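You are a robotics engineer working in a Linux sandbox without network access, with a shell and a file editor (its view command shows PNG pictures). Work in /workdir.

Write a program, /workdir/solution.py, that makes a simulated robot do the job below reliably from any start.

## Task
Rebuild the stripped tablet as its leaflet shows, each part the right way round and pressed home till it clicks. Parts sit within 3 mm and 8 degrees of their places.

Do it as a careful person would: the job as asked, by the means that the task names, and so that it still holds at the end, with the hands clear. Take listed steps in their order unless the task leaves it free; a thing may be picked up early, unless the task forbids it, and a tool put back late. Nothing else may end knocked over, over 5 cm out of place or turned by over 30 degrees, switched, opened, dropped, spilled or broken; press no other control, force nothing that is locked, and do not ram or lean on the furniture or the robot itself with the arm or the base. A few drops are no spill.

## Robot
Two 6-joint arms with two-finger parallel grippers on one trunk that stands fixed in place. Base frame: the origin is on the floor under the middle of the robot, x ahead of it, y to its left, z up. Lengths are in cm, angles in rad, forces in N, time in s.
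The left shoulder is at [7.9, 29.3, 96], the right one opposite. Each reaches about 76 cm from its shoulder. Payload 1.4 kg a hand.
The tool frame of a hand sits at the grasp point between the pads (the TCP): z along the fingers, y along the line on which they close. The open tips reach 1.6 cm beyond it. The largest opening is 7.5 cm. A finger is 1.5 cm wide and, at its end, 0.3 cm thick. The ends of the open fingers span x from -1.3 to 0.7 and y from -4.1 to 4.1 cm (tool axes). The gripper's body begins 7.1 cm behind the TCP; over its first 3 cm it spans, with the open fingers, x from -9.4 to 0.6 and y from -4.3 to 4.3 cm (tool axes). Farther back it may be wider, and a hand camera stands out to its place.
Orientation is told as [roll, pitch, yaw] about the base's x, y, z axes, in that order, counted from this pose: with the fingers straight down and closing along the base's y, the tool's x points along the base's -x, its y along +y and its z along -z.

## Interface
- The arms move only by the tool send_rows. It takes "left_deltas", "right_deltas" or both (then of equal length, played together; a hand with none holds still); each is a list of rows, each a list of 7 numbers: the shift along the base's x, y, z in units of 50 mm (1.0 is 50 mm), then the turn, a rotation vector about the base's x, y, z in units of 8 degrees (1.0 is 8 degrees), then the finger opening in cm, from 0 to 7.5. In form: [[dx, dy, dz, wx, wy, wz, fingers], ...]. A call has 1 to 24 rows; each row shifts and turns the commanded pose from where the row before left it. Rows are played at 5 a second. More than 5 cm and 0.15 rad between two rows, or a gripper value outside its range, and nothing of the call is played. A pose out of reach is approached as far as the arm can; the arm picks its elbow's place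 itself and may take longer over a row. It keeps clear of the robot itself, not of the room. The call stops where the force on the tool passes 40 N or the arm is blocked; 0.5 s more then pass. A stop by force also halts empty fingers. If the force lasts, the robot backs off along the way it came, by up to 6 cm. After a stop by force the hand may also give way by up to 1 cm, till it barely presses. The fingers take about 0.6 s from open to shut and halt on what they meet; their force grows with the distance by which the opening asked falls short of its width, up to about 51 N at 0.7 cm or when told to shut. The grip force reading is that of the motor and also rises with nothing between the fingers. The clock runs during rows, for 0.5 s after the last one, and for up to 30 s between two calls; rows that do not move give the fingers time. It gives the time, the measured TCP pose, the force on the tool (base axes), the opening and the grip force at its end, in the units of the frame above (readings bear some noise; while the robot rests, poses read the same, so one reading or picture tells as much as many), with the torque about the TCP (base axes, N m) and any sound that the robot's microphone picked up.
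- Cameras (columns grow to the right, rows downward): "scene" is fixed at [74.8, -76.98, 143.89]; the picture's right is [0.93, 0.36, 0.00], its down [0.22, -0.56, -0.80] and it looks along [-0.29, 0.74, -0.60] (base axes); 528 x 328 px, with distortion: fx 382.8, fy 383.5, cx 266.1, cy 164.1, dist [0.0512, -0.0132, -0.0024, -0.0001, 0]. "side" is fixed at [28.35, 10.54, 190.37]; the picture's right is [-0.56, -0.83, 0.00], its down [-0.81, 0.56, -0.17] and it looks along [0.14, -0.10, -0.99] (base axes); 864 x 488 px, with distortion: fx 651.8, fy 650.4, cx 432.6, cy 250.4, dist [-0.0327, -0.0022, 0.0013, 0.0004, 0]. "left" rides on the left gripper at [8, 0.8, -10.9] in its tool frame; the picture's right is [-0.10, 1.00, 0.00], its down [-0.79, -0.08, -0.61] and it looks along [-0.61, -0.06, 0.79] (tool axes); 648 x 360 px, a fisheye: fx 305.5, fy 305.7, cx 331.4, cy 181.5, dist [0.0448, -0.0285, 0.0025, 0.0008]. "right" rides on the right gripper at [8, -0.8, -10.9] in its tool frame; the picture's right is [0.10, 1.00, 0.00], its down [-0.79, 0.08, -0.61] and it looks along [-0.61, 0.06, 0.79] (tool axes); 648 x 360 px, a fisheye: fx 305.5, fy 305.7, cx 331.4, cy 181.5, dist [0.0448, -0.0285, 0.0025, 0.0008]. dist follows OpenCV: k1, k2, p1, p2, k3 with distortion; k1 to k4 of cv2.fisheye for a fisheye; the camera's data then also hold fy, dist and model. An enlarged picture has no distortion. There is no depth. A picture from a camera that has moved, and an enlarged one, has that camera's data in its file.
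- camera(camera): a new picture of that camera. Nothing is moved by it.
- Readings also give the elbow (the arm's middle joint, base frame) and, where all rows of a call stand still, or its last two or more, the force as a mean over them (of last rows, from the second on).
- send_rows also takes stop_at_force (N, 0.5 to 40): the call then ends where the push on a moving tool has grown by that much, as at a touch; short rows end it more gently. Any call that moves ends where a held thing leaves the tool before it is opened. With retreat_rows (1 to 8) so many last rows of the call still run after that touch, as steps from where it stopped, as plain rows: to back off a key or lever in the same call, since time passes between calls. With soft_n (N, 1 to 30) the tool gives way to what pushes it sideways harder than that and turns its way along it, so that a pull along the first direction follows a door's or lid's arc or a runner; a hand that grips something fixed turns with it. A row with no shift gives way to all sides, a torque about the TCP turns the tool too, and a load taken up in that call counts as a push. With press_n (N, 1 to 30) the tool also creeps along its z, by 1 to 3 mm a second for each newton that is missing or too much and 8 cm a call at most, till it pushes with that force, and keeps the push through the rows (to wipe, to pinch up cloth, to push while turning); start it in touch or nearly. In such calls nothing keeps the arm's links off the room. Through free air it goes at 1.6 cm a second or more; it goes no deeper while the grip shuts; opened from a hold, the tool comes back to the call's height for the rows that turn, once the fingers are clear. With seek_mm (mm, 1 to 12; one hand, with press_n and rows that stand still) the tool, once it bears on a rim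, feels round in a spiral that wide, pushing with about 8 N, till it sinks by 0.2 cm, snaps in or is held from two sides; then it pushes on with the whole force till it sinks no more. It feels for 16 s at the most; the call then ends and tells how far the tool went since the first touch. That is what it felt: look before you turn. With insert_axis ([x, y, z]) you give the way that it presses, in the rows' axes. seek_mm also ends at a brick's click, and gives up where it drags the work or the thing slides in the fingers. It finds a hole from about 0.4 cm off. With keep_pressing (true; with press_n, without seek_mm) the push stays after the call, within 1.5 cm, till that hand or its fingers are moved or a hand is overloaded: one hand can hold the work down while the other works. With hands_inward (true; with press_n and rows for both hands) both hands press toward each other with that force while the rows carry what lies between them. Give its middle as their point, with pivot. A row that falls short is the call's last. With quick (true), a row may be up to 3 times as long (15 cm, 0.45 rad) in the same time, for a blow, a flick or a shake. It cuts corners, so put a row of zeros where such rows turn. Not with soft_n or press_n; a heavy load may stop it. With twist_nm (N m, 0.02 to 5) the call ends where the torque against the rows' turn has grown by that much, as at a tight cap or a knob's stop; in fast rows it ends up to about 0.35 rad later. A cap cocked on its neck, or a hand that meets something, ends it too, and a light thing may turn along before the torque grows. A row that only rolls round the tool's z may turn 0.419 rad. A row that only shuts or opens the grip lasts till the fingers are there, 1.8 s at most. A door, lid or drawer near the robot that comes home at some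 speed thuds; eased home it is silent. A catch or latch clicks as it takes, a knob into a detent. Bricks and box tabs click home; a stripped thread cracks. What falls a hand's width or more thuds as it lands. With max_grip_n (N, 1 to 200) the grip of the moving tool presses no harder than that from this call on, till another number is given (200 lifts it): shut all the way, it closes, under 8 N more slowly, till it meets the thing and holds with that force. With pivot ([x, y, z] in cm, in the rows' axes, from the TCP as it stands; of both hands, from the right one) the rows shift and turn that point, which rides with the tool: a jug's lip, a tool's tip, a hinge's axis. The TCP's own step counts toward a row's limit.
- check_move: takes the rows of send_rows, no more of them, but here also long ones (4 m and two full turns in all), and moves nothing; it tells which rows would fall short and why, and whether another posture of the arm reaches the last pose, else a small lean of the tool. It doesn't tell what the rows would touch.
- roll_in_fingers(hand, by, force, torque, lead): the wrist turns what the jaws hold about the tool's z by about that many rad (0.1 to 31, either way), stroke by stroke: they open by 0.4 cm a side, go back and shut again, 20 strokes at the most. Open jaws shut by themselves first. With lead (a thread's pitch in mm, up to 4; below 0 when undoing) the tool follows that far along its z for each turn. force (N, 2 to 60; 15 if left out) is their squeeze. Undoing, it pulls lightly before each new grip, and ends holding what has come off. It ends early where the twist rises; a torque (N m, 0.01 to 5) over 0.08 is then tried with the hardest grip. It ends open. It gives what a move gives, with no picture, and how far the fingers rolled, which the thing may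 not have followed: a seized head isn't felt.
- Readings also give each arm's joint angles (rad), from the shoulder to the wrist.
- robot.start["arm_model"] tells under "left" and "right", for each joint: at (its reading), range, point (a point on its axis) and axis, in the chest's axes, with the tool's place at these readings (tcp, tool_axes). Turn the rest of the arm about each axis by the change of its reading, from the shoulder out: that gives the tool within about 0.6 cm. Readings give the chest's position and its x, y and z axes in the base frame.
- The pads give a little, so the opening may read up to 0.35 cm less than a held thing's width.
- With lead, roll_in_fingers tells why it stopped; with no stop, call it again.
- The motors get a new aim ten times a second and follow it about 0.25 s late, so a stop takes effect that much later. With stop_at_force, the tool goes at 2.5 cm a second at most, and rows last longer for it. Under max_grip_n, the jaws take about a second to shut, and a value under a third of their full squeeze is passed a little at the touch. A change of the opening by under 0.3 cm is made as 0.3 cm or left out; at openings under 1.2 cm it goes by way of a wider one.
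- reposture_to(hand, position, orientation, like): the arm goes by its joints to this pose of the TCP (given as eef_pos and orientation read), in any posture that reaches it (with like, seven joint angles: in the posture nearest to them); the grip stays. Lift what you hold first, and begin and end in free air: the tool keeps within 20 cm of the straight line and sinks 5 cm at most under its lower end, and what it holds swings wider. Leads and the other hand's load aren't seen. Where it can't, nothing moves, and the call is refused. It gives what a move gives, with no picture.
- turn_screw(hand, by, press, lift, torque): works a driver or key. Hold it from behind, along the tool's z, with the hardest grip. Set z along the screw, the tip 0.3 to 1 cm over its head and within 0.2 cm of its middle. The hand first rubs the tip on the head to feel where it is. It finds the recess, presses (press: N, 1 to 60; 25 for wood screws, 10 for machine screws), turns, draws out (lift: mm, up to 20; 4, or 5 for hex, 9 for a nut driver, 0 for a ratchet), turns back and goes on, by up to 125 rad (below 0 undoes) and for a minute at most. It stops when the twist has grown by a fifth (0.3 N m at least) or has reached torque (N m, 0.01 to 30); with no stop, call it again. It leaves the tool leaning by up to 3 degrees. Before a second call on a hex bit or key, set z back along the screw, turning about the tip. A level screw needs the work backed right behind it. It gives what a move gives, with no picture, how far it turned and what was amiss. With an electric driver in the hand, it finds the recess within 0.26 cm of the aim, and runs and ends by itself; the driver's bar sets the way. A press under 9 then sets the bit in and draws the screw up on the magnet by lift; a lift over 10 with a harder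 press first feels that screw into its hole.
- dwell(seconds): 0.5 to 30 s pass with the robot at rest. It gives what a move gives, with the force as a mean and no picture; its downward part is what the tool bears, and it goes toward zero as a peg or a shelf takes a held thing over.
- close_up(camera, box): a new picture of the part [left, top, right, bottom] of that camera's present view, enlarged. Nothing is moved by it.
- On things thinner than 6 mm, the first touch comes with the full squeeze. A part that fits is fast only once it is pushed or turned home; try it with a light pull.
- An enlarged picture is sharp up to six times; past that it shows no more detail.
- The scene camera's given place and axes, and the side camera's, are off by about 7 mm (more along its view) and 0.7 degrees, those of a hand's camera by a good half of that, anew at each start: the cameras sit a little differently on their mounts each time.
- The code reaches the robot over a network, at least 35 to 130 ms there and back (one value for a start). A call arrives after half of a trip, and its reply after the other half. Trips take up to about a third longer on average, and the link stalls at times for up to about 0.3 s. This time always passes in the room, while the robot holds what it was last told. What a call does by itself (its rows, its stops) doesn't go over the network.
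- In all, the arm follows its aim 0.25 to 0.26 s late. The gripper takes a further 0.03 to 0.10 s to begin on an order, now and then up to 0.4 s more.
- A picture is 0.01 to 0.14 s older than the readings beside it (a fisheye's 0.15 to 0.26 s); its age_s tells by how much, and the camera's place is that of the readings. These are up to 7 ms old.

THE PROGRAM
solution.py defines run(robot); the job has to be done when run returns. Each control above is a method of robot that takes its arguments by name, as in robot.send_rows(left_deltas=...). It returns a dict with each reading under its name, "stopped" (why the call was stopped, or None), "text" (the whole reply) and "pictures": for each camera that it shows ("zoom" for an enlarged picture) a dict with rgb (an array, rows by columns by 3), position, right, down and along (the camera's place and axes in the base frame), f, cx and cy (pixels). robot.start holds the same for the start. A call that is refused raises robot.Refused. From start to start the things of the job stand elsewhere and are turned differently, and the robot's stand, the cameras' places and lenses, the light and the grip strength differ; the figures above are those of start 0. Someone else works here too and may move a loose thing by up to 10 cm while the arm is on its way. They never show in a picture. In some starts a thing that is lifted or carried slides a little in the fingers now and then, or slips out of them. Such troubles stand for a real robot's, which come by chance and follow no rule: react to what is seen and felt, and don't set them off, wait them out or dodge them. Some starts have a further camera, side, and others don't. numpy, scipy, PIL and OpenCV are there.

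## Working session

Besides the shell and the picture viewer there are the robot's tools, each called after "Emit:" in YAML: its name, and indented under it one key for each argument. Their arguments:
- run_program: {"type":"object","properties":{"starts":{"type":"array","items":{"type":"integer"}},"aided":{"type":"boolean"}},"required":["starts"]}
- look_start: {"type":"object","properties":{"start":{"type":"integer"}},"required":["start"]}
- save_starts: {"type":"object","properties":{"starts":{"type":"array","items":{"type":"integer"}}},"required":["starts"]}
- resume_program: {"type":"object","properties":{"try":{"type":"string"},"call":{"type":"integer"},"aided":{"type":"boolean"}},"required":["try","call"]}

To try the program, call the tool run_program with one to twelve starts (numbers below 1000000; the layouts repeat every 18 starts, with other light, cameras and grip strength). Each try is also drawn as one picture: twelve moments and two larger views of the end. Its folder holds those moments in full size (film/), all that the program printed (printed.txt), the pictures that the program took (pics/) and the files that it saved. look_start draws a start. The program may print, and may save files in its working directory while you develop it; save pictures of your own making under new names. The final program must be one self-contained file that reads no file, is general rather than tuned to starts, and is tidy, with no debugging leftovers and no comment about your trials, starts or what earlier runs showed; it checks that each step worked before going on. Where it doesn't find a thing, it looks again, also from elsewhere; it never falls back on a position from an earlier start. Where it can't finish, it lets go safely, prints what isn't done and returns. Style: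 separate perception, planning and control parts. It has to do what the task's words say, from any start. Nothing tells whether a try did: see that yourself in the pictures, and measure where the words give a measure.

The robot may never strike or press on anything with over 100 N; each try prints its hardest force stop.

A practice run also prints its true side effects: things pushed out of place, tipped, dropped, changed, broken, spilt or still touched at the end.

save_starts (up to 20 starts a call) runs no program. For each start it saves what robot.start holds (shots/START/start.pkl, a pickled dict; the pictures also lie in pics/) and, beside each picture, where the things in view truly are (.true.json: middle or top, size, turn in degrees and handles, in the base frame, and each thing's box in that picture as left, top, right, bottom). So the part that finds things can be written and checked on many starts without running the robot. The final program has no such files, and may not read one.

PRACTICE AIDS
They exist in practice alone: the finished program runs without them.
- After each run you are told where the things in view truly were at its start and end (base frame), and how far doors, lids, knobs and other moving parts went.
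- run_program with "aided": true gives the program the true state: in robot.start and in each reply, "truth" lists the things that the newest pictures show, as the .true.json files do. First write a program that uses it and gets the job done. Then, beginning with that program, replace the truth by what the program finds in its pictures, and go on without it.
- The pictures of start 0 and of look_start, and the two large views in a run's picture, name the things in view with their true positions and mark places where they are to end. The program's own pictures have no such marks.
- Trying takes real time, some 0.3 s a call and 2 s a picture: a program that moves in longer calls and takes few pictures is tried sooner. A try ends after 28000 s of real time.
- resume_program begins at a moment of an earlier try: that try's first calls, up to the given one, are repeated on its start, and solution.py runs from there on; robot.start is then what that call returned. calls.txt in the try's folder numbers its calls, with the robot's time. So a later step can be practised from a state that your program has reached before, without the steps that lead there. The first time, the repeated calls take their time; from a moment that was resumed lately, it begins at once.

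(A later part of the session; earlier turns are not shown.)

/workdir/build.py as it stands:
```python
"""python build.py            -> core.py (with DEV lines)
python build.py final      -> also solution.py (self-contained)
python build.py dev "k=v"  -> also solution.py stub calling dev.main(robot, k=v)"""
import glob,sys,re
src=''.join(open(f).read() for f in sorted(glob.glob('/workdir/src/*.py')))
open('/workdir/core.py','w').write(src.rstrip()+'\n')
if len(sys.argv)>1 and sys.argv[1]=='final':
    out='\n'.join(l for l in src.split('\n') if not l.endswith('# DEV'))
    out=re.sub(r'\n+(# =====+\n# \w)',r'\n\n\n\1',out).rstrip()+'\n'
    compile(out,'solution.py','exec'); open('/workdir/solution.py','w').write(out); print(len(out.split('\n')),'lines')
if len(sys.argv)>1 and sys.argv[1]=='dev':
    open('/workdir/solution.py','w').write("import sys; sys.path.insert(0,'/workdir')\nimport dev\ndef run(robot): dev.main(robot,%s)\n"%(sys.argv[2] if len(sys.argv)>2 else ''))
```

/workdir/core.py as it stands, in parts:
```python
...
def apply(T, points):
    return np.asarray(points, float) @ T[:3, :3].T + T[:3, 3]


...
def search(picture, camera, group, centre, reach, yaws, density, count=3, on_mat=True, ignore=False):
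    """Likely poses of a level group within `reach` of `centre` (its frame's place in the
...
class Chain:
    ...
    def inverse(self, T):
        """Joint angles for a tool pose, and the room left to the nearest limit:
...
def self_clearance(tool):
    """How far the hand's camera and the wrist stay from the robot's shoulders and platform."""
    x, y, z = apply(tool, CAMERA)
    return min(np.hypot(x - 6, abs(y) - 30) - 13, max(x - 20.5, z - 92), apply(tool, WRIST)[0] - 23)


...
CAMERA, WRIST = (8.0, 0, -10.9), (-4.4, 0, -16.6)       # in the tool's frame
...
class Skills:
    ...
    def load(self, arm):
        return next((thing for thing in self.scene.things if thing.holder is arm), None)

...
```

```bash
cd /workdir && cat src/60_job.py
```

```text
# ============================================================================
# Job
# ============================================================================

SETTLED = 0.11          # a part may be let go when no corner is farther off its seat than this
PRESSABLE = 0.135       # ... and pressed when none is farther off than this, so that it clears the guide walls
STROKES = 12, 18, 24, 30, 36    # the ever firmer pushes that take a part home
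ATTEMPTS = 30
MISHAPS = Setback, np.linalg.LinAlgError, cv2.error, ValueError
LOOKOUTS = (30, 99, -5), (39, 103, 20)      # x, z and lean in degrees of a hand that overlooks the table


class Job(Skills):
    """The leaflet's steps, each checked before the next is begun."""

    def __init__(self, robot):
        super().__init__(robot)
        self.robot = robot
        self.cameras = [name for name in ("side", "scene") if name in robot.start["pictures"]]
        self.worker = None      # the hand that handled a part last
        self.oddities = []      # what a search has seen on the shell and the trays, and can't account for
        self.left, self.trouble = list(SEATS), None

    # -- finding things

    def enlarged(self, camera, overview, centre, radius):
        """A camera's close-up of a place on the mat; None if that is out of its view."""
        square = np.c_[rounded(*centre[:2], 2 * radius, 2 * radius), np.full(4, MAT_TOP + 0.5)]
        uv = np.clip(overview.project(apply(inv(overview.told), square)), 0, overview.shape[::-1])
        if np.ptp(uv, axis=0).min() < 20:
            return None
        view = np.r_[uv.min(0), uv.max(0)].round().astype(int).tolist()
        return self.masked(camera, self.robot.close_up(camera=camera, box=view)["pictures"]["zoom"])

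    def masked(self, camera, data):
        """A camera's picture, without the fingers if it rides on a hand."""
        picture = Picture(data)
        for arm in self.arms:
            if arm.side == camera:
                hide_hand(picture, arm.mount, arm.width)
        return picture

    def overviews(self, hands=False):
        """Pictures of the whole table as (camera, picture): the fixed cameras', then the hands' if wanted."""
        for arm in self.arms:
            if not arm.parked:
                self.park(arm)
        for camera in self.cameras:
            yield camera, Picture(self.robot.camera(camera=camera)["pictures"][camera])
        for arm in self.arms if hands else ():
            for x, z, degrees in LOOKOUTS:
                arm.parked = False
                arm.glide(arm.chain.solve(pose((x, arm.chain.points[0, 1] * 0.6, z), leaning(0, np.radians(degrees)))), 4.0)
                yield arm.side, self.masked(arm.side, self.robot.camera(camera=arm.side)["pictures"][arm.side])
            self.park(arm)

    def locate(self, name):
        """The pose of the shell, a tray or the cover, from the first camera that shows it well."""
        group = [(MODELS[name], np.eye(4))]
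        group += [(MODELS[kind], flat(x, y, PEDESTAL)) for kind, x, y in TRAYS.get(name, []) if kind != "battery"]
        height = MAT_TOP + {"shell": SHELL_FLOOR, "cover": 0}.get(name, TRAY_FLOOR)
        yaws = np.radians(np.arange(-180, 180, 5) if name == "cover" else np.arange(-150, -29, 5))
        best = 0.0, None
        for camera, overview in self.overviews(hands=True):
            tilt = 0.03 if camera in self.cameras else 0.08
            for _, T in search(overview, overview.told, group, np.array([50, 8, height]), 48, yaws, 2):
                picture = self.enlarged(camera, overview, T[:3, 3], group[0][0].radius + 3)
                for flip in (0, np.pi)[:1 + (name == "cover")] if picture else ():
                    guess = inv(picture.told) @ T @ flat(0, 0, 0, flip)
                    result = fit(picture, group, guess, (2, 2, 2, tilt, tilt, 0.1), slack=1.5)
                    TRACE("locate " + name + " " + camera, None, picture, [(m, result.pose @ P) for m, P in group], [], result)  # DEV
                    score = result.score * (name != "cover" or likeness(picture, MODELS[name], result.pose) > 0.25)
                    if score > best[0] and result.count > 100:
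                        best = score, levelled(at_height(picture.told @ result.pose, picture.told, height))
                if best[0] > 0.55:
                    return best[1]
        if best[0] < 0.35:
            raise Setback(f"the {name} was not found")
        return best[1]

    def survey(self):
        """Find the shell, the trays, the cover and the batteries."""
        for name in ("shell", *TRAYS):
            self.scene.add_base(name, self.insist(self.locate, name))
        self.scene.add("cover", self.shell, inv(self.shell.pose) @ self.insist(self.locate, "cover"), False)
        self.planner.choose_berth()
        batteries = [self.scene.add("battery", self.shell, np.eye(4), False) for _ in range(2)]
        for battery in batteries:
            battery.lost = True
        candidates = self.insist(self.scan, batteries[0])
        for arm in self.arms:
            self.insist(self.calibrate, arm)
        for battery in batteries:
            self.confirm(battery, candidates)

    def insist(self, action, *arguments):
        """Do something, again after a setback."""
        for _ in range(2):
            try:
                return action(*arguments)
            except MISHAPS:
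                LOG("   SETBACK", __import__("traceback").format_exc()[-200:])  # DEV
                continue
        return action(*arguments)

    def scan(self, thing):
        """Where the fixed cameras' close-ups show things like a lost one, the likeliest first."""
        found = []
        for camera, overview in self.overviews():
            for x, y in itertools.product((-42, -14, 14, 42), (-6, 16)):
                centre = apply(self.scene.mat, (x, y, 0))
                picture = self.enlarged(camera, overview, centre, 20)
                found += self.scene.hunt(picture, picture.told, thing, centre, 16, False) if picture else []
        return distinct(found, 4.5)[:5]

    def calibrate(self, arm):
        """Find where the arm's camera sits relative to its fingertips, and the shell relative to both."""
        pictures, side = [], np.sign(arm.chain.points[0, 1])
        for x, y in ((-5, -4), (-8, -1), (-3, 0), (-6, 2), (0, -4), (-9, -4)):
            vantage = self.planner.vantage(apply(self.shell.pose, (x * side, y, 0)), self.shell, 22, [arm])
            self.go(arm, vantage[1], self.shell, OPEN)
            pictures.append(arm.picture())
            mount = find_fingertips(pictures, arm.mount, arm.width) if len(pictures) > 2 else None
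            if mount is not None:
                LOG("   mount", arm.side, mount[:3, 3] - arm.mount[:3, 3])  # DEV
                arm.mount = mount
                break
        else:
            raise Setback(f"the {arm.side} hand's camera does not show its fingertips")
        if not self.view(arm, self.shell, 7.0)[1]:
            if not self.look_at(self.shell.pose[:3, 3], self.shell, 32, WIDE_VIEW, arms=[arm])[2]:
                raise Setback("the shell does not show to the hand")

    def look_for(self, thing, place, distance, reach, **choice):
        """Look for a lost thing round a place with a hand's camera. Returns the best find's quality and pose.
        A find doesn't count where the thing has been missed again and again."""
        anchor, point = self.scene.nearest_anchor(place), np.r_[place[:2, 3], MAT_TOP + 0.5]
        try:
            view = WIDE_VIEW if thing.model.radius > 4 else CLOSE_VIEW
            arm, picture, grounded = self.look_at(point, anchor, distance, view, **choice)
        except Setback:
            return 0.0, None
        if grounded:
            self.oddities.append(self.scene.oddity(picture, arm.camera(anchor), anchor))
            LOG("   oddity %.3f" % self.oddities[-1][0], self.oddities[-1][1][:3, 3])  # DEV
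        for quality, T in self.scene.hunt(picture, arm.camera(anchor), thing, point, reach):
            if sum(apart(T, haunt) < 3 for haunt in thing.haunts[1:]) < 3:
                return quality, T
        return 0.0, None

    def confirm(self, thing, candidates, reach=5.0, **choice):
        """Take a close look at likely places of a lost thing, till one of them holds it.
        One that seems to stand on edge is looked in the face, to tell its top from its underside."""
        distance = 20 + 0.6 * thing.model.radius
        while candidates:
            quality, T = self.look_for(thing, candidates.pop(0), distance, reach, **choice)
            if quality > 0.5 and abs(T[2, 2]) < 0.85:
                second = self.look_for(thing, T, distance, 2.0, normal=T[:3, 2])
                quality, T = second if second[0] > 0.58 else (quality, T)
            if quality > 0.58:
                LOG("   found", thing.kind, "%.2f" % quality, T[:3, 3], "yaw %.0f tilt %.0f" % (np.degrees(yaw_of(T)), np.degrees(tilt_of(T))))  # DEV
                thing.rest(self.scene.nearest_anchor(T), T, False)
                return True
        return False

    def find(self, thing):
        """Look for a lost thing where it was and round there, then over the whole mat. False if it isn't found."""
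        def sweep(places, distance):
            for place in places:
                _, T = self.look_for(thing, place, distance, 10.0)
                if T is not None and self.confirm(thing, [T]):
                    return True
            return False

        def probe():
            places = distinct([oddity for oddity in self.oddities if oddity[0] > 0.04], 2.5)[:3]
            return any(self.confirm(thing, [place], 2.5, normal=0.3 * turn((0, 0, angle))[:, 0])
                       for place in places for angle in np.radians((0, 45, -45, 90)))

        thing.haunts.append(thing.pose)
        self.oddities.clear()
        centres = distinct(list(enumerate(thing.haunts[:1] + thing.haunts[-1:])), 5.0)
        near = [T @ flat(0, 0, 0, angle) @ flat(radius, 0) for T in map(levelled, centres)
                for radius, angle in ((0, 0), *((9, k * np.pi / 3) for k in range(6)))]
        mat = [self.scene.mat @ flat(x, y) for x in range(-48, 49, 12) for y in (-12, -1, 10, 21)]
        mat.sort(key=lambda T: apart(T, thing.haunts[0]))
        if sweep(near, 26) or probe() or self.confirm(thing, self.scan(thing)) or sweep(mat, 26):
            return True
        del thing.haunts[1:]
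        return sweep(near, 21) or probe()

    # -- the steps

    def carry(self, thing, goal, allowed, aside=False):
        """Take a thing one leg of its way to the goal."""
        if thing.toppled:
            return self.put_down(thing) if thing.holder else self.right(thing)
        held = thing.holder and Hold(0, thing.holder, Grip(0, inv(thing.local), thing.holder.width + 0.15), None, None)
        starts = [held] if held else self.planner.holds(thing, thing.pose, thing.anchor, True)
        effort = min((start.cost + start.grip.cost for start in starts), default=np.inf)
        if effort > 4.5:
            cost, shift = self.planner.haul(thing)
            LOG("   haul %.1f against %.1f" % (cost, effort), shift)  # DEV
            if cost + 1.5 + 3 * thing.shifts < effort:
                return self.drag(thing, shift)
        route = self.planner.route(thing, goal, starts, aside)
        if held and not route:
            return self.put_down(thing)
        if not route:
            nearer = min(self.arms, key=lambda arm: self.planner.stretch(goal[:3, 3], [arm]))
            shift = self.planner.haul(thing, [nearer])[1]
            if shift is not None and thing.shifts < 5:
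                return self.drag(thing, shift)
            thing.lost = True
            raise Setback(f"the {thing.kind} is out of reach")
        start, end, anchor, final = route
        LOG("   route", start.arm.side, "cost %.1f + %.1f" % (start.cost, end.cost), "pitch %.0f" % np.degrees(tilt_of(start.grip.hand @ pose(rot=DOWN))), "at", start.grip.hand[:3, 3], "w %.1f open %.1f" % (start.grip.width, end.opening), start.opening, "final" if final else unstep(inv(self.shell.pose) @ end.pose), "tilt %.2f" % tilt_of(end.pose))  # DEV
        if not held:
            self.pick(start, thing)
            now = self.planner.hold(start.arm, thing, start.grip._replace(hand=inv(thing.local)), end.pose, anchor, False)
            if now is None or now.cost > end.cost + 2:
                return      # it sits otherwise in the fingers than was planned for
        self.worker = self.place(end, thing, anchor, allowed if final else 0.4 + 0.08 * thing.model.radius, final and thing.kind == "cover")

    def right(self, thing):
        """Take one step towards setting a toppled part upright."""
        def effort(plan):
            return plan[0].cost if plan else np.inf

        plan, bearable = self.planner.righting(thing, True), 6 + 4 * thing.shifts
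        if effort(plan) > bearable:
            plan = min(plan, self.planner.righting(thing, False), key=effort)
            shift = self.planner.haul(thing)[1] if effort(plan) > bearable + 3 else None
            thing.shifts += shift is None
            if shift is not None:
                return self.drag(thing, shift)
        if plan is None:
            raise Setback(f"the {thing.kind} has toppled out of reach")
        LOG("   righting", plan[0].arm.side, "cost %.1f" % plan[0].cost, "tilt %.0f ->" % np.degrees(tilt_of(thing.pose)), "%.0f" % np.degrees(tilt_of(plan[1] @ inv(plan[0].grip.hand))), "hand tilt %.0f -> %.0f" % tuple(np.degrees(tilt_of(H @ pose(rot=DOWN))) for H in (thing.pose @ plan[0].grip.hand, plan[1])), "w %.1f at" % plan[0].grip.width, plan[1][:3, 3])  # DEV
        self.turn_back(thing, *plan)

    def put_down(self, thing):
        """Lay a held thing down right where it is."""
        arm, anchor = thing.holder, thing.anchor
        T = lifted(thing.pose, -self.scene.clearance(thing, thing.pose))
        with contextlib.suppress(Setback):
            arm.glide(arm.belief.joints(lifted(T, 0.5) @ inv(thing.local), anchor))
            arm.sink(0.9, True)
        arm.fingers(arm.width + 1.2)
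        thing.rest(anchor, T, False)
        arm.sink(-2.0)

    def in_the_way(self, thing):
        """Whether a loose thing lies on the shell, on its berth or on top of another part."""
        if self.planner.on_berth(thing.model, thing.pose):
            return True
        others = [t for t in self.scene.lying([thing]) if t.kind not in TRAYS and t.kind != "battery"]
        skip = [t for t in self.scene.things if t not in others or t.pose[2, 3] > thing.pose[2, 3] - 0.1 and t.kind != "shell"]
        return self.scene.under(thing.model, thing.pose, skip, 0.3).max() > MAT_TOP

    def persist(self, thing, action, attempts=ATTEMPTS):
        """Repeat an action on a thing till it says that it is done, getting over setbacks."""
        self.planner.snags.clear()
        for _ in range(attempts):
            self.errand = None
            try:
                self.follow_creep()
                if thing.holder:
                    self.check_grip(thing.holder, thing)
                if thing.lost and not self.find(thing):
                    self.trouble = f"the {thing.kind} was not found"
                    return False
                if action():
                    return True
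            except MISHAPS as setback:
                LOG("   SETBACK", setback if isinstance(setback, Setback) else __import__("traceback").format_exc())  # DEV
                self.trouble = str(setback)
                self.planner.snags += [self.errand] if self.errand else []
        return False

    def clear_batteries(self):
        """Move batteries that are in the way onto the mat."""
        goal = self.shell.pose @ flat(0, -1.2)
        for battery in [t for t in self.scene.things if t.kind == "battery" and not t.fixed]:
            def clear():
                if battery.holder or self.in_the_way(battery):
                    return self.carry(battery, goal, 0.6, aside=True)
                return True

            LOG("== clear battery", battery.pose[:3, 3])  # DEV
            self.persist(battery, clear)

    def move_shell(self, goal, top, spot):
        """Slide the shell to a goal by a fingertip on a spot of the thing that is on top."""
        def look(arm, limit=2.5):
            self.view(arm, self.shell, 10.0, limit=limit)

        def step_on():
            shift = (goal[:3, 3] - self.shell.pose[:3, 3]) * (1, 1, 0)
            LOG("   shell at", unstep(inv(self.scene.mat) @ self.shell.pose))  # DEV
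            if np.linalg.norm(shift) < 2:
                return True
            arm, went = self.slide(top, [[spot]], shift, 10, look)
            self.scene.move_anchor(self.shell, pose(went) @ self.shell.pose, 1.5)
            look(arm, 0.0)

        self.persist(top, step_on, 5)

    def home(self, seat):
        """A seat's pose, as the shell and the main board now lie."""
        frame = self.shell.pose
        if seat.kind in ON_MAIN_BOARD:
            frame = self.scene.first("main board").pose @ inv(flat(*SEATS[0].at))
        return frame @ flat(*seat.at)

    def fit_part(self, seat):
        """Bring a part to its seat and press it home. False if that failed."""
        spare = [t for t in self.scene.things if t.kind == seat.kind and not t.fixed]
        thing = min(spare, key=lambda t: apart(t.pose, self.home(seat)) + 100 * t.lost)
        slack = 1.5 if seat.kind in ("heat sink", "ribbon", "cover") else 1.0
        spots, leniency = HANDLING[seat.kind].spots, 1.0
        tried = []      # for each press since the part was laid down, whether it clicked
        self.ear.forget()

        def step_on():
            nonlocal leniency
            if self.ear.strays and not thing.holder:
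                return self.refasten(thing)
            home = self.home(seat)
            off = np.inf if thing.holder or thing.toppled else misfit(thing.model, thing.pose, home) / slack
            if self.ear.latched and off < 0.45:
                return self.check_seated(thing, seat)
            exhausted = len(tried) > len(spots) + any(tried)
            if self.ear.clicks and exhausted and not any(tried[1:]) and off < SETTLED:
                self.refasten(thing)    # it clicked before and goes no deeper, so it was another part that popped
                return self.check_seated(thing, seat)
            if exhausted or off > (SETTLED if tried else PRESSABLE * leniency):
                leniency = min(leniency + 0.2 * (off < 0.5 and not tried), 1.8)
                tried.clear()
                self.ear.latched = False
                return self.carry(thing, lifted(home, PROUD), SETTLED * slack)
            thing.firm, clicks = True, self.ear.clicks
            self.worker = self.press(thing, spots[len(tried) % len(spots)], STROKES[:4 + bool(tried)], self.worker)
            tried.append(self.ear.clicks > clicks)
            if not self.ear.latched:
                self.look_over(thing)

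        CHECKPOINT(self, "== fit " + seat.kind)  # DEV
        self.trouble = "it did not click home"
        return self.persist(thing, step_on)

    def refasten(self, thing):
        """Something has popped loose while a part was handled: press its neighbours till one clicks."""
        def gap(other):
            beyond = np.abs(apply(inv(other.pose) @ thing.pose, thing.model.points)[:, :2]) - other.model.size[:2] / 2
            return np.linalg.norm(np.maximum(beyond, 0), axis=1).min()

        def bare(other):
            return self.scene.ground(other.pose[None, :3, 3])[0] < other.pose[2, 3] + other.model.high[2] + 0.02

        neighbours = [t for t in self.scene.things if t.fixed and gap(t) < 2.5 and bare(t)]
        clicks = self.ear.clicks
        for other in sorted(neighbours, key=gap)[:3]:
            self.ear.latched = False
            LOG("   refasten", other.kind)  # DEV
            self.press(other, HANDLING[other.kind].spots[0], STROKES[:4], self.worker)
            if self.ear.latched:
                break
        self.ear.forget()
        self.ear.clicks = clicks

    def look_over(self, thing, sure=False):
        """See how a part lies after it has been pressed. Returns how well it showed."""
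        if thing.kind == "cover":
            thing.firm = False
            return self.watch(self.worker, thing)
        return self.observe(self.worker, thing, sure=sure)

    def check_seated(self, thing, seat):
        """After a click, see that the part lies in its seat; if in doubt, look again from above."""
        home = self.home(seat)
        thing.rest(self.shell, home, True)
        thing.fixed = self.look_over(thing, True) > 0.6 and misfit(thing.model, thing.pose, home) < 0.3
        if not thing.fixed and thing.kind != "cover":
            thing.rest(self.shell, home, True)
            self.worker = self.look_at(home[:3, 3], self.shell, 19)[0]
            if self.look_over(thing) < 0.75 and misfit(thing.model, thing.pose, home) < 0.6:
                thing.rest(self.shell, home, True)
        home = self.home(seat)
        LOG("   DONE", seat.kind, REPORT(self, thing, home))  # DEV
        thing.fixed = misfit(thing.model, thing.pose, home) < 0.3
        if thing.fixed:
            thing.rest(self.shell, levelled(home @ step(0.6 * unstep(inv(home) @ thing.pose)), home[2, 3]), True)
        self.ear.latched = False
        return thing.fixed

    def finish(self):
        """Let go of everything and take the hands clear."""
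        for arm in self.arms:
            try:
                for thing in [t for t in self.scene.things if t.holder is arm]:
                    self.put_down(thing)
                if not arm.parked:
                    self.park(arm)
            except Setback as setback:
                print(f"The {arm.side} hand could not be taken clear: {setback}.")

    def run(self):
        try:
            if not self.scene.things:
                self.survey()
            CHECKPOINT(self, "surveyed")  # DEV
            self.clear_batteries()
            self.move_shell(self.planner.berth, self.scene.bases["shell"], (0, -3))
            while self.left and self.fit_part(self.left[0]):
                del self.left[0]
            if not self.left and apart(self.shell.pose, self.scene.mat) > 3:
                self.move_shell(self.scene.mat, self.scene.first("cover"), (0, 0))
        except MISHAPS as setback:
            self.trouble = str(setback)
        finally:
            self.finish()
        if self.left:
            print(f"Not done ({self.trouble}): {', '.join(seat.kind for seat in self.left)}.")
        else:
            print("Done: every part has clicked home.")


def run(robot):
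    Job(robot).run()
```

```bash
cd /workdir && python build.py && cat > t62.py <<'E'
from core import *
import pickle,re,collections
out,ch=pickle.load(open('runs/039_start109/near.pkl','rb'))
c=collections.Counter()
for s,A,t in out:
    for l in t.splitlines():
        c[re.sub(r'[\d.]+','#',l)[:150]]+=1
for k,v in c.most_common(15): print(v,k)
print(out[5][2]); print(out[7][2])
E
python t62.py; grep -n "HAND\b" src/*.py | head -8; grep -n "FINGER_END =" src/*.py
```

```text
139 every row is in reach
66 left hand would fall short: row #, #, #, #, #, #, #, #, #, # (row #: the arm would meet the robot's body; short by # cm and # rad; no clear posture re
58 right hand would fall short: row #, #, #, #, #, #, #, #, #, # (row #: the arm would meet the robot's body; short by # cm and # rad; no clear posture r
43 right hand would fall short: row #, #, #, #, #, #, #, #, # (row #: the arm would meet the robot's body; short by # cm and # rad; no clear posture reac
37 left hand would fall short: row #, #, #, #, #, #, #, # (row #: the arm would meet the robot's body; short by # cm and # rad; no clear posture reaches 
37 left hand would fall short: row #, #, #, #, #, #, # (row #: the arm would meet the robot's body; short by # cm and # rad; no clear posture reaches the
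33 left hand would fall short: row #, #, #, #, #, #, #, #, # (row #: the arm would meet the robot's body; short by # cm and # rad; no clear posture reach
33 right hand would fall short: row #, #, #, #, #, # (row #: the arm would meet the robot's body; short by # cm and # rad; no clear posture reaches the l
32 right hand would fall short: row #, #, #, #, #, #, # (row #: the arm would meet the robot's body; short by # cm and # rad; no clear posture reaches th
29 left hand would fall short: row #, #, #, #, #, #, #, #, #, #, # (row #: the arm would meet the robot's body; short by # cm and # rad; no clear posture
29 right hand would fall short: row #, #, #, #, # (row #: the arm would meet the robot's body; short by # cm and # rad; no clear posture reaches the last
29 right hand would fall short: row #, #, #, #, #, #, #, # (row #: the arm would meet the robot's body; short by # cm and # rad; no clear posture reaches
26 left hand would fall short: row #, #, #, #, #, # (row #: the arm would meet the robot's body; short by # cm and # rad; no clear posture reaches the la
26 right hand would fall short: row #, #, #, #, #, #, #, #, #, #, # (row #: the arm would meet the robot's body; short by # cm and # rad; no clear postur
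23 left hand would fall short: row #, #, #, #, # (row #: the arm would meet the robot's body; short by # cm and # rad; no clear posture reaches the last 
left hand would fall short: row 17, 18, 19, 20, 21, 22, 23, 24 (row 17: the arm would meet the robot's body; short by 1.2 cm and 0.0 rad; no clear posture reaches the last pose from here)
every row is in reach
src/20_vision.py:359:HAND = pose((0.5, 0, 1.6))
src/20_vision.py:438:    JOINT, HAND, BASE = (0.01, 0.01, 0.015, 0.02, 0.02, 0.04), (0.4,) * 3 + (0.04,) * 3, (0.3,) * 3 + (0.005,) * 3
src/20_vision.py:446:        hand = self.chain.forward(q) @ HAND
src/20_vision.py:448:                            np.kron(np.eye(2), hand[:3, :3]) * self.HAND, np.diag(self.BASE)])
src/20_vision.py:467:        read = self.chain.forward(q) @ HAND
src/20_vision.py:496:        error, read = self.error(q, anchor), self.chain.forward(q) @ HAND
src/20_vision.py:502:        tool = hand @ inv(HAND)
src/20_vision.py:505:            tool = pose(hand[:3, 3] - error[:3], turn(-error[3:]) @ hand[:3, :3]) @ inv(HAND)
src/20_vision.py:360:FINGER_END = 0.95       # width of a finger's flat end
```

```bash
cd /workdir && cat > t62.py <<'E'
from core import *
import pickle,re,collections
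out,ch=pickle.load(open('runs/039_start109/near.pkl','rb'))
D=[]
for s,A,t in out:
    m=re.search(r"\(row (\d+): ([^;]*); short by ([\d.]+) cm",t)
    if not m: D.append((s,A,None,'ok')); continue
    D.append((s,A,int(m.group(1)),m.group(2)))
print(collections.Counter(d[3] for d in D))
# boundary x
rows=[]
for s,A,r,why in D:
    if r and 'body' in why and r>1:
        T=A.copy(); T[0,3]=36-(r-1)+0.5
        rows.append((s,T))
print(len(rows))
cl=np.array([self_clearance(T) for s,T in rows])
print(np.percentile(cl,[0,5,25,50,75,90,95,99,100]))
for (s,T),c in sorted(zip(rows,cl),key=lambda a:-a[1])[:60]:
    chn=ch[s=='right']; q=chn.inverse(T)[0]
    print(s[0],T[:3,3].round(1),'z',T[:3,2].round(2),'x',T[:3,0].round(2),'cl %.1f'%c,'cam',apply(T,CAMERA).round(1),'wr',apply(T,WRIST).round(1),q.round(2))
E
python t62.py
```

```text
Counter({"the arm would meet the robot's body": 750, 'ok': 139, 'joint 6 at its end (1 is at the shoulder)': 11})
750
[-13.24754686  -7.50887848  -4.025732    -1.9255206   -0.53554633
   0.7862808    1.93231305   3.39004021   6.25316028]
r [18.5 -7.5 86.8] z [-0.43  0.19 -0.88] x [-0.81  0.35  0.47] cl 6.3 cam [ 16.8  -6.8 100.1] wr [ 29.3 -12.2  99.3] [0.65 0.33 2.1  0.97 1.14 1.01]
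r [ 20.5 -27.6  78.9] z [-0.55  0.32 -0.77] x [ 0.03 -0.92 -0.4 ] cl 6.2 cam [ 26.7 -38.4  84.2] wr [ 29.4 -28.8  93.5] [ 0.05  0.42  2.33  0.99  1.22 -1.78]
r [ 20.5 -16.5  77.8] z [-0.5  -0.04 -0.86] x [-0.09 -0.99  0.1 ] cl 4.7 cam [ 25.2 -24.   87.9] wr [ 29.2 -11.5  91.7] [ 0.67  0.6   2.09  0.9   1.28 -0.85]
l [19.5 35.2 77. ] z [-0.49  0.16 -0.86] x [0.07 0.99 0.14] cl 4.3 cam [25.4 41.4 87.5] wr [27.3 28.3 90.7] [ 0.08  0.46  2.46  0.75  1.69 -1.5 ]
r [ 19.5 -26.4  76.6] z [-0.6  -0.25 -0.76] x [-0.19  0.97 -0.17] cl 4.0 cam [ 24.5 -15.9  83.5] wr [ 30.3 -26.5  90. ] [0.15 0.6  2.27 0.96 1.74 1.65]
l [24.5 39.5 76.6] z [-0.25  0.44 -0.86] x [ 0.42 -0.75 -0.51] cl 3.7 cam [30.5 28.6 81.9] wr [26.7 35.4 93.1] [-0.26  0.25  2.55  0.49  2.08  1.86]
l [22.5 -4.4 78.3] z [-0.36 -0.55 -0.75] x [ 0.41  0.63 -0.66] cl 3.7 cam [29.7  6.7 81.2] wr [26.7  2.1 93.7] [ 0.93  0.52  2.1   0.23  0.9  -1.11]
l [19.5 43.2 77.1] z [-0.54  0.09 -0.84] x [-0.18 -0.98  0.01] cl 3.5 cam [24.  34.4 86.3] wr [29.3 46.1 90.9] [-0.61  0.58  2.17  0.83  1.96  0.87]
r [19.5  3.3 86.6] z [-0.23  0.23 -0.94] x [-0.67  0.67  0.33] cl 3.3 cam [16.7  6.1 99.6] wr [ 26.3  -3.5 100.9] [0.92 0.35 1.98 0.77 1.24 1.71]
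l [22.5 -0.2 78.2] z [-0.35 -0.5  -0.8 ] x [ 0.45  0.65 -0.61] cl 3.3 cam [29.9 10.5 82. ] wr [26.3  5.2 94.1] [ 0.89  0.44  2.19  0.3   0.95 -1.23]
l [25.5 12.3 79.5] z [-0.21  0.46 -0.86] x [0.61 0.75 0.25] cl 3.2 cam [32.6 13.2 91. ] wr [26.2  1.3 92.7] [ 0.96  0.73  1.79  1.14  1.67 -1.21]
r [24.5 -7.  77.7] z [-0.26  0.3  -0.92] x [ 0.6 -0.7 -0.4] cl 3.2 cam [ 32.1 -15.9  84.5] wr [26.2 -9.  94.6] [ 0.81  0.37  2.26  0.46  1.16 -1.46]
l [19.5 35.2 77.3] z [-0.63  0.23 -0.74] x [-0.34 -0.94  0.  ] cl 3.2 cam [23.7 25.2 85.4] wr [31.5 35.5 89.6] [-0.21  0.64  2.21  0.95  1.94  1.13]
l [20.5 40.  79.7] z [-0.39 -0.25 -0.89] x [-0.14  0.97 -0.21] cl 3.1 cam [23.6 50.4 87.7] wr [27.5 39.8 95.4] [-0.43  0.33  2.34  0.95  1.51 -1.92]
r [24.5  1.  78.1] z [-0.26  0.28 -0.93] x [ 0.63 -0.68 -0.38] cl 3.0 cam [32.3 -7.5 85.1] wr [26.  -0.6 95.1] [ 0.97  0.54  1.97  0.54  1.19 -1.32]
l [22.5 -7.1 78. ] z [-0.31 -0.54 -0.78] x [ 0.39  0.68 -0.62] cl 3.0 cam [29.1  4.2 81.5] wr [26.  -1.1 93.7] [ 1.    0.57  2.01  0.21  0.98 -0.99]
r [24.5 12.9 76.7] z [-0.18  0.41 -0.89] x [ 0.36 -0.82 -0.45] cl 2.9 cam [29.3  1.9 82.8] wr [25.9  9.7 93.5] [ 1.11  0.8   1.59  0.44  1.22 -0.82]
l [19.5  0.4 82.9] z [-0.22 -0.25 -0.94] x [-0.62 -0.71  0.33] cl 2.9 cam [16.9 -2.6 95.9] wr [25.9  7.6 97.1] [0.84 0.33 2.19 0.58 1.23 1.7 ]
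r [23.5  7.2 76.7] z [-0.23  0.51 -0.83] x [ 0.34 -0.75 -0.56] cl 2.9 cam [28.8 -4.4 81.2] wr [25.9  2.  92.9] [ 1.02  0.61  1.98  0.18  1.08 -0.89]
r [ 20.5 -30.4  79.8] z [-0.46 -0.2  -0.86] x [-0.27  0.96 -0.08] cl 2.9 cam [ 23.4 -20.5  88.6] wr [ 29.4 -31.2  94.5] [-0.05  0.35  2.36  0.92  1.8   1.32]
l [16.5 46.9 87.1] z [-0.31  0.12 -0.94] x [-0.95 -0.12  0.3 ] cl 2.9 cam [12.3 44.7 99.7] wr [ 25.9  45.5 101.4] [-0.66  0.12  2.25  0.95  1.86 -0.53]
l [ 26.5 -11.7  78.6] z [-0.13 -0.15 -0.98] x [ 0.66  0.72 -0.2 ] cl 2.8 cam [33.3 -4.3 87.7] wr [ 25.8 -12.4  95.8] [ 1.13  0.9   1.28  0.88  1.39 -1.17]
l [21.5 47.4 77.9] z [-0.27  0.18 -0.95] x [0.06 0.98 0.17] cl 2.8 cam [24.9 53.4 89.5] wr [25.8 40.1 92.8] [-0.47  0.29  2.51  0.51  1.86 -2.05]
l [22.5  5.9 79.8] z [-0.34 -0.4  -0.85] x [ 0.55  0.65 -0.53] cl 2.8 cam [30.6 15.5 84.8] wr [25.8  9.8 96.2] [ 0.8   0.3   2.29  0.5   1.02 -1.46]
l [20.5 32.5 85.4] z [-0.48  0.17 -0.86] x [-0.31 -0.95 -0.02] cl 2.7 cam [23.2 23.  94.6] wr [29.8 33.8 99.7] [-0.16  0.21  2.26  1.15  1.82  1.16]
l [24.5  4.4 79.8] z [-0.18  0.23 -0.96] x [0.4  0.91 0.14] cl 2.7 cam [29.6  9.2 91.4] wr [25.7 -3.3 95.1] [ 1.04  0.73  1.65  1.06  1.53 -0.93]
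r [22.5 12.  78.6] z [-0.3   0.52 -0.8 ] x [ 0.4  -0.69 -0.6 ] cl 2.7 cam [28.9  0.8 82.5] wr [25.7  6.5 94.5] [ 1.08  0.68  1.78  0.31  1.04 -0.91]
l [20.5  0.1 84.6] z [-0.29 -0.41 -0.86] x [-0.07  0.91 -0.41] cl 2.6 cam [23.1 11.9 90.8] wr [ 25.7   2.9 100.8] [ 0.94  0.33  2.02  0.61  1.07 -0.58]
l [19.5 -1.  76.3] z [-0.51 -0.03 -0.86] x [-0.27 -0.94  0.19] cl 2.4 cam [22.9 -8.2 87.3] wr [29.2  3.6 89.7] [0.85 0.77 1.86 0.87 1.16 2.01]
l [ 26.5 -13.1  77.4] z [-0.09 -0.12 -0.99] x [ 0.6   0.79 -0.15] cl 2.4 cam [32.3 -5.5 87. ] wr [ 25.4 -14.6  94.5] [ 1.16  1.    1.15  0.92  1.44 -1.06]
r [25.5 -7.7 77.8] z [-0.14 -0.15 -0.98] x [ 0.57 -0.82  0.05] cl 2.3 cam [ 31.6 -12.6  88.8] wr [25.3 -1.6 93.8] [ 0.97  0.6   1.93  0.81  1.54 -1.2 ]
r [22.5 -6.1 78.9] z [-0.28  0.17 -0.94] x [ 0.42 -0.86 -0.28] cl 2.3 cam [ 29.  -14.9  86.9] wr [25.3 -5.2 95.8] [ 0.91  0.42  2.12  0.64  1.24 -1.15]
l [17.5 45.4 77.6] z [-0.58  0.25 -0.77] x [-0.14 -0.97 -0.21] cl 2.3 cam [22.8 34.9 84.3] wr [27.8 45.5 91.4] [-0.62  0.52  2.25  0.77  2.14  1.01]
l [20.5 38.9 79.6] z [-0.26 -0.07 -0.96] x [-0.09 -0.99  0.09] cl 2.1 cam [22.6 31.7 90.9] wr [25.3 44.4 95.2] [-0.64  0.28  2.38  0.73  1.68  0.84]
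l [20.5 21.  81.1] z [-0.19 -0.3  -0.94] x [-0.51 -0.78  0.35] cl 2.1 cam [18.5 17.9 94.1] wr [25.9 29.3 95.1] [0.03 0.14 2.57 0.62 1.26 1.  ]
l [25.5 -1.5 77.9] z [-0.14 -0.16 -0.98] x [ 0.64  0.74 -0.22] cl 2.0 cam [32.2  6.2 86.8] wr [25.  -2.  95.1] [ 1.03  0.59  1.88  0.6   1.36 -1.24]
r [22.5  2.  76.7] z [-0.22  0.63 -0.75] x [ 0.24 -0.7  -0.67] cl 2.0 cam [ 26.8 -10.5  79.5] wr [25.  -5.4 92. ] [ 0.91  0.46  2.33 -0.1   0.98 -0.85]
l [25.5  1.  77.5] z [-0.1  -0.17 -0.98] x [ 0.51  0.84 -0.2 ] cl 2.0 cam [30.7  9.6 86.6] wr [25.   0.2 94.7] [ 1.    0.54  1.98  0.52  1.39 -1.1 ]
l [23.5 33.9 79.4] z [-0.14 -0.11 -0.98] x [ 0.22 -0.97  0.08] cl 1.9 cam [26.8 27.2 90.7] wr [24.9 39.9 95.4] [-0.49  0.17  2.52  0.63  1.54  1.3 ]
l [25.5 30.7 76.3] z [-0.07 -0.39 -0.92] x [ 0.45 -0.83  0.32] cl 1.7 cam [29.9 28.3 88.9] wr [24.7 40.9 90.1] [-0.53  0.42  2.52  0.47  1.26  1.45]
l [22.5 19.2 76.6] z [-0.18 -0.66 -0.73] x [ 0.19  0.7  -0.69] cl 1.7 cam [26.1 32.  79.1] wr [24.7 27.  91.7] [ 0.16  0.24  2.67  0.33  0.82 -1.73]
r [22.5  5.7 78. ] z [-0.2   0.56 -0.81] x [ 0.28 -0.76 -0.59] cl 1.6 cam [26.9 -6.4 82.1] wr [24.6 -0.2 94. ] [ 1.01  0.5   2.12  0.09  1.09 -0.8 ]
l [ 23.5 -11.5  78.6] z [-0.19 -0.31 -0.93] x [ 0.49  0.79 -0.37] cl 1.6 cam [29.5 -1.7 85.8] wr [24.6 -9.8 95.7] [ 1.13  0.76  1.56  0.61  1.26 -0.95]
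l [22.5 38.3 77.1] z [-0.17  0.62 -0.77] x [ 0.21 -0.74 -0.64] cl 1.5 cam [26.1 25.6 80.4] wr [24.5 31.3 92.7] [-0.07  0.2   2.66  0.45  2.25  1.84]
l [23.5  0.8 76.4] z [-0.13 -0.39 -0.91] x [ 0.29  0.86 -0.42] cl 1.4 cam [27.3 12.  83. ] wr [24.4  3.5 93.4] [ 0.96  0.46  2.21  0.21  1.23 -0.89]
r [ 21.5 -16.7  79.1] z [-0.13 -0.07 -0.99] x [-0.14 -0.99  0.09] cl 1.3 cam [ 21.8 -23.9  90.6] wr [ 24.4 -11.2  95.1] [ 0.8   0.32  2.32  0.64  1.52 -0.63]
l [18.5 10.1 79.8] z [-0.49 -0.19 -0.85] x [-0.8  -0.3   0.52] cl 1.2 cam [17.4  9.7 93.2] wr [30.1 14.5 91.6] [0.57 0.55 2.17 0.77 1.14 0.86]
l [20.5 40.4 79.4] z [-0.32 -0.34 -0.89] x [-0.28 -0.86  0.43] cl 1.2 cam [21.7 37.2 92.5] wr [27.1 49.8 92.2] [-0.75  0.57  2.12  0.93  1.54  0.45]
r [ 19.5 -24.7  84.8] z [-0.23  0.1  -0.97] x [-0.69  0.68  0.24] cl 1.2 cam [ 16.5 -20.4  97.2] wr [ 26.3 -29.5  99.8] [ 0.03 -0.    2.47  0.91  1.46  0.78]
l [21.5 31.9 76.5] z [-0.16  0.26 -0.95] x [-0.19  0.94  0.29] cl 1.2 cam [21.7 36.5 89.2] wr [25.  23.4 91.1] [ 0.33  0.33  2.59  0.46  1.77 -0.99]
l [24.5 -4.6 78.8] z [-0.06 -0.18 -0.98] x [ 0.31  0.93 -0.19] cl 1.1 cam [27.7  4.8 88. ] wr [24.1 -5.7 96. ] [ 1.1   0.64  1.74  0.61  1.43 -0.78]
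r [ 22.5 -13.1  77.1] z [-0.06  0.32 -0.95] x [-0.16  0.93  0.33] cl 1.1 cam [21.8 -9.1 90. ] wr [ 24.1 -22.5  91.4] [0.39 0.24 2.7  0.12 1.25 1.8 ]
l [ 22.5 -13.5  77. ] z [-0.14 -0.62 -0.77] x [ 0.17  0.75 -0.64] cl 1.1 cam [25.4 -0.8 80.3] wr [24.1 -6.5 92.6] [ 1.11  0.68  1.9  -0.02  1.15 -0.56]
l [21.5 34.5 79.7] z [-0.15 -0.13 -0.98] x [-0.02 -0.99  0.14] cl 1.1 cam [23.  28.  91.5] wr [24.1 41.  95.3] [-0.55  0.17  2.51  0.66  1.54  0.99]
r [ 22.5 -42.1  78.1] z [-0.18 -0.44 -0.88] x [ 0.31  0.82 -0.48] cl 1.1 cam [ 26.9 -30.6  83.8] wr [ 24.1 -38.3  94.8] [-0.43  0.09  2.64  0.38  2.07  1.49]
r [ 17.5 -35.8  84.7] z [-0.18  0.61 -0.77] x [-0.96 -0.29 -0.  ] cl 1.1 cam [ 11.8 -44.7  93.1] wr [ 24.7 -44.6  97.5] [-0.66  0.3   2.28  1.15  1.19 -1.07]
l [23.5 16.5 79.2] z [-0.17 -0.27 -0.95] x [ 0.5   0.8  -0.32] cl 1.1 cam [29.3 25.9 87. ] wr [24.1 17.4 96.3] [ 0.61  0.1   2.53  0.49  1.25 -1.52]
l [20.5 20.1 78.2] z [-0.33 -0.18 -0.93] x [-0.32  0.94 -0.06] cl 1.1 cam [21.6 29.6 87.8] wr [27.5 18.9 93.8] [ 0.48  0.32  2.4   0.65  1.26 -0.81]
l [19.5 -4.8 76.5] z [-0.39 -0.36 -0.85] x [-0.27  0.92 -0.28] cl 1.1 cam [21.6  6.6 83.5] wr [27.1 -2.8 91.8] [ 1.    0.71  1.83  0.49  1.02 -0.33]
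r [ 26.5 -28.8  77.1] z [ 0.   -0.24 -0.97] x [ 0.54 -0.82  0.21] cl 1.1 cam [ 30.8 -32.7  89.3] wr [ 24.1 -21.2  92.3] [ 0.46  0.24  2.62  0.38  1.79 -1.67]
```

```bash
cd /workdir && cat > t63.py <<'E'
from core import *
import pickle,re,collections
from scipy.optimize import least_squares
out,ch=pickle.load(open('runs/039_start109/near.pkl','rb'))
Ts=[];ok=[]
for s,A,t in out:
    m=re.search(r"\(row (\d+): ([^;]*); short by ([\d.]+) cm",t)
    if m and 'body' in m.group(2) and int(m.group(1))>1:
        r=int(m.group(1)); T=A.copy(); T[0,3]=36-(r-1)+0.5; Ts.append(T)
    elif not m:
        T=A.copy(); T[0,3]=13; ok.append(T)
Ts=np.array(Ts); ok=np.array(ok); print(len(Ts),len(ok))
def box(P,xf,zt,yh):
    d=np.stack([P[...,0]-xf,np.abs(P[...,1])-yh,P[...,2]-zt],-1)
    return np.linalg.norm(np.maximum(d,0),axis=-1)+np.minimum(d.max(-1),0)
def clear(p,T,n):
    S=p[:4*n].reshape(n,4); xf,zt,yh,xs,zs,rs=p[4*n:]
    P=np.einsum('nij,kj->nki',T[:,:3,:3],S[:,:3])+T[:,None,:3,3]
    d1=box(P,17.5,zt,yh)
    d2=np.maximum(np.hypot(P[...,0]-xs,np.abs(P[...,1])-29.3)-rs,P[...,2]-zs)
    return (np.minimum(d1,d2)-S[:,3]),d1<d2
best=None
for seed in range(8):
    rng=np.random.default_rng(seed)
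    S=np.array([(8,0,-10.9,4),(-4.4,0,-16.6,5.5),(-6,3,-9,3),(-6,-3,-9,3),(0,0,0,2),(0,4,-9,3),(0,-4,-9,3),(-4,0,-22,5)])+rng.normal(0,1 if seed else 0,(8,4))
    n=len(S); p0=np.r_[S.ravel(),17.5,86,44,7.9,105,7]
    def f(p):
        return np.r_[clear(p,Ts,n)[0].min(1),np.minimum(clear(p,ok,n)[0].min(1),0),0.02*(p-p0)]
    r=least_squares(f,p0,loss='soft_l1',f_scale=0.5)
    e=clear(r.x,Ts,n)[0].min(1)
    print(seed,r.cost,np.percentile(e,[1,5,25,50,75,95,99,100]).round(2))
    if best is None or r.cost<best.cost: best=r
p=best.x; print(p[:4*n].reshape(n,4).round(1),p[4*n:].round(1))
c,w=clear(p,Ts,n); k=c.argmin(1); print(collections.Counter(zip(k.tolist(),w[np.arange(len(k)),k].tolist())))
e=c.min(1)
for i in np.argsort(-e)[:12]: print(e[i].round(1),Ts[i][:3,3].round(1),Ts[i][:3,2].round(2),Ts[i][:3,0].round(2),apply(Ts[i],CAMERA).round(1))
E
python t63.py
```

```text
750 139
0 75.52409884507323 [-1.59 -0.89 -0.31 -0.01  0.32  0.92  1.46  1.83]
1 98.12647045768051 [-1.9  -1.02 -0.37  0.01  0.38  1.09  1.74  2.4 ]
2 78.31627874698809 [-1.74 -0.87 -0.31  0.01  0.32  0.91  1.51  2.41]
3 78.24527685322276 [-1.61 -0.91 -0.31 -0.01  0.33  0.91  1.45  1.97]
4 80.77164985080397 [-1.6  -0.93 -0.34 -0.    0.36  0.99  1.42  1.79]
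5 78.5096004700871 [-1.7  -0.98 -0.31 -0.    0.32  0.91  1.46  2.48]
6 78.87930062374456 [-1.63 -0.95 -0.33  0.    0.32  0.91  1.47  1.85]
7 79.62135642482443 [-1.68 -0.98 -0.34 -0.    0.34  0.88  1.5   1.84]
[[  6.9  -0.1 -10.3  -0.1]
 [  7.9  -0.1 -12.6   0.5]
 [ -7.5   3.   -7.    2.1]
 [ -7.1  -1.7  -7.1   3.3]
 [ -3.3   0.7  -2.4   3.5]
 [ -0.3   5.   -5.1   0.1]
 [ -0.2  -5.1  -4.8   0.1]
 [ -8.5   3.5 -18.2   2.1]] [ 17.5  86.9  44.1   6.7 101.3   6.7]
Counter({(6, True): 173, (5, True): 127, (4, True): 117, (1, True): 110, (3, True): 65, (2, True): 62, (1, False): 37, (0, True): 25, (5, False): 11, (6, False): 8, (0, False): 7, (3, False): 4, (2, False): 2, (7, True): 1, (4, False): 1})
1.8 [20.5  5.2 85.2] [-0.07  0.13 -0.99] [-0.49  0.86  0.15] [17.4 10.7 97.1]
1.8 [19.5 37.9 82.8] [-0.4  -0.19 -0.9 ] [-0.81 -0.38  0.44] [17.3 36.9 96.2]
1.8 [ 15.5 -25.8  91.4] [-0.22 -0.09 -0.97] [-0.9  -0.37  0.23] [ 10.7 -27.8 103.8]
1.7 [19.5  3.3 86.6] [-0.23  0.23 -0.94] [-0.67  0.67  0.33] [16.7  6.1 99.6]
1.7 [ 19.5 -24.7  84.8] [-0.23  0.1  -0.97] [-0.69  0.68  0.24] [ 16.5 -20.4  97.2]
1.7 [20.5 10.  86.1] [ 0.16 -0.49 -0.86] [-0.36  0.78 -0.51] [15.9 21.6 91.4]
1.5 [15.5 34.5 94.4] [ 0.03 -0.48 -0.88] [ 0.06 -0.88  0.48] [ 15.6  32.7 107.8]
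1.5 [20.5 -7.  86.4] [-0.12  0.32 -0.94] [-0.32  0.88  0.34] [19.2 -3.4 99.4]
1.5 [25.5 43.6 76.4] [ 0.06  0.48 -0.87] [-0.67 -0.63 -0.4 ] [19.4 33.3 82.8]
1.4 [18.5 -7.5 86.8] [-0.43  0.19 -0.88] [-0.81  0.35  0.47] [ 16.8  -6.8 100.1]
1.3 [19.5 49.3 79.4] [ 0.02 -0.02 -1.  ] [-0.58  0.81 -0.03] [14.7 56.  90.1]
1.3 [ 22.5 -44.8  92.3] [ 0.38 -0.58 -0.72] [-0.4   0.6  -0.69] [ 15.1 -33.7  94.6]
```

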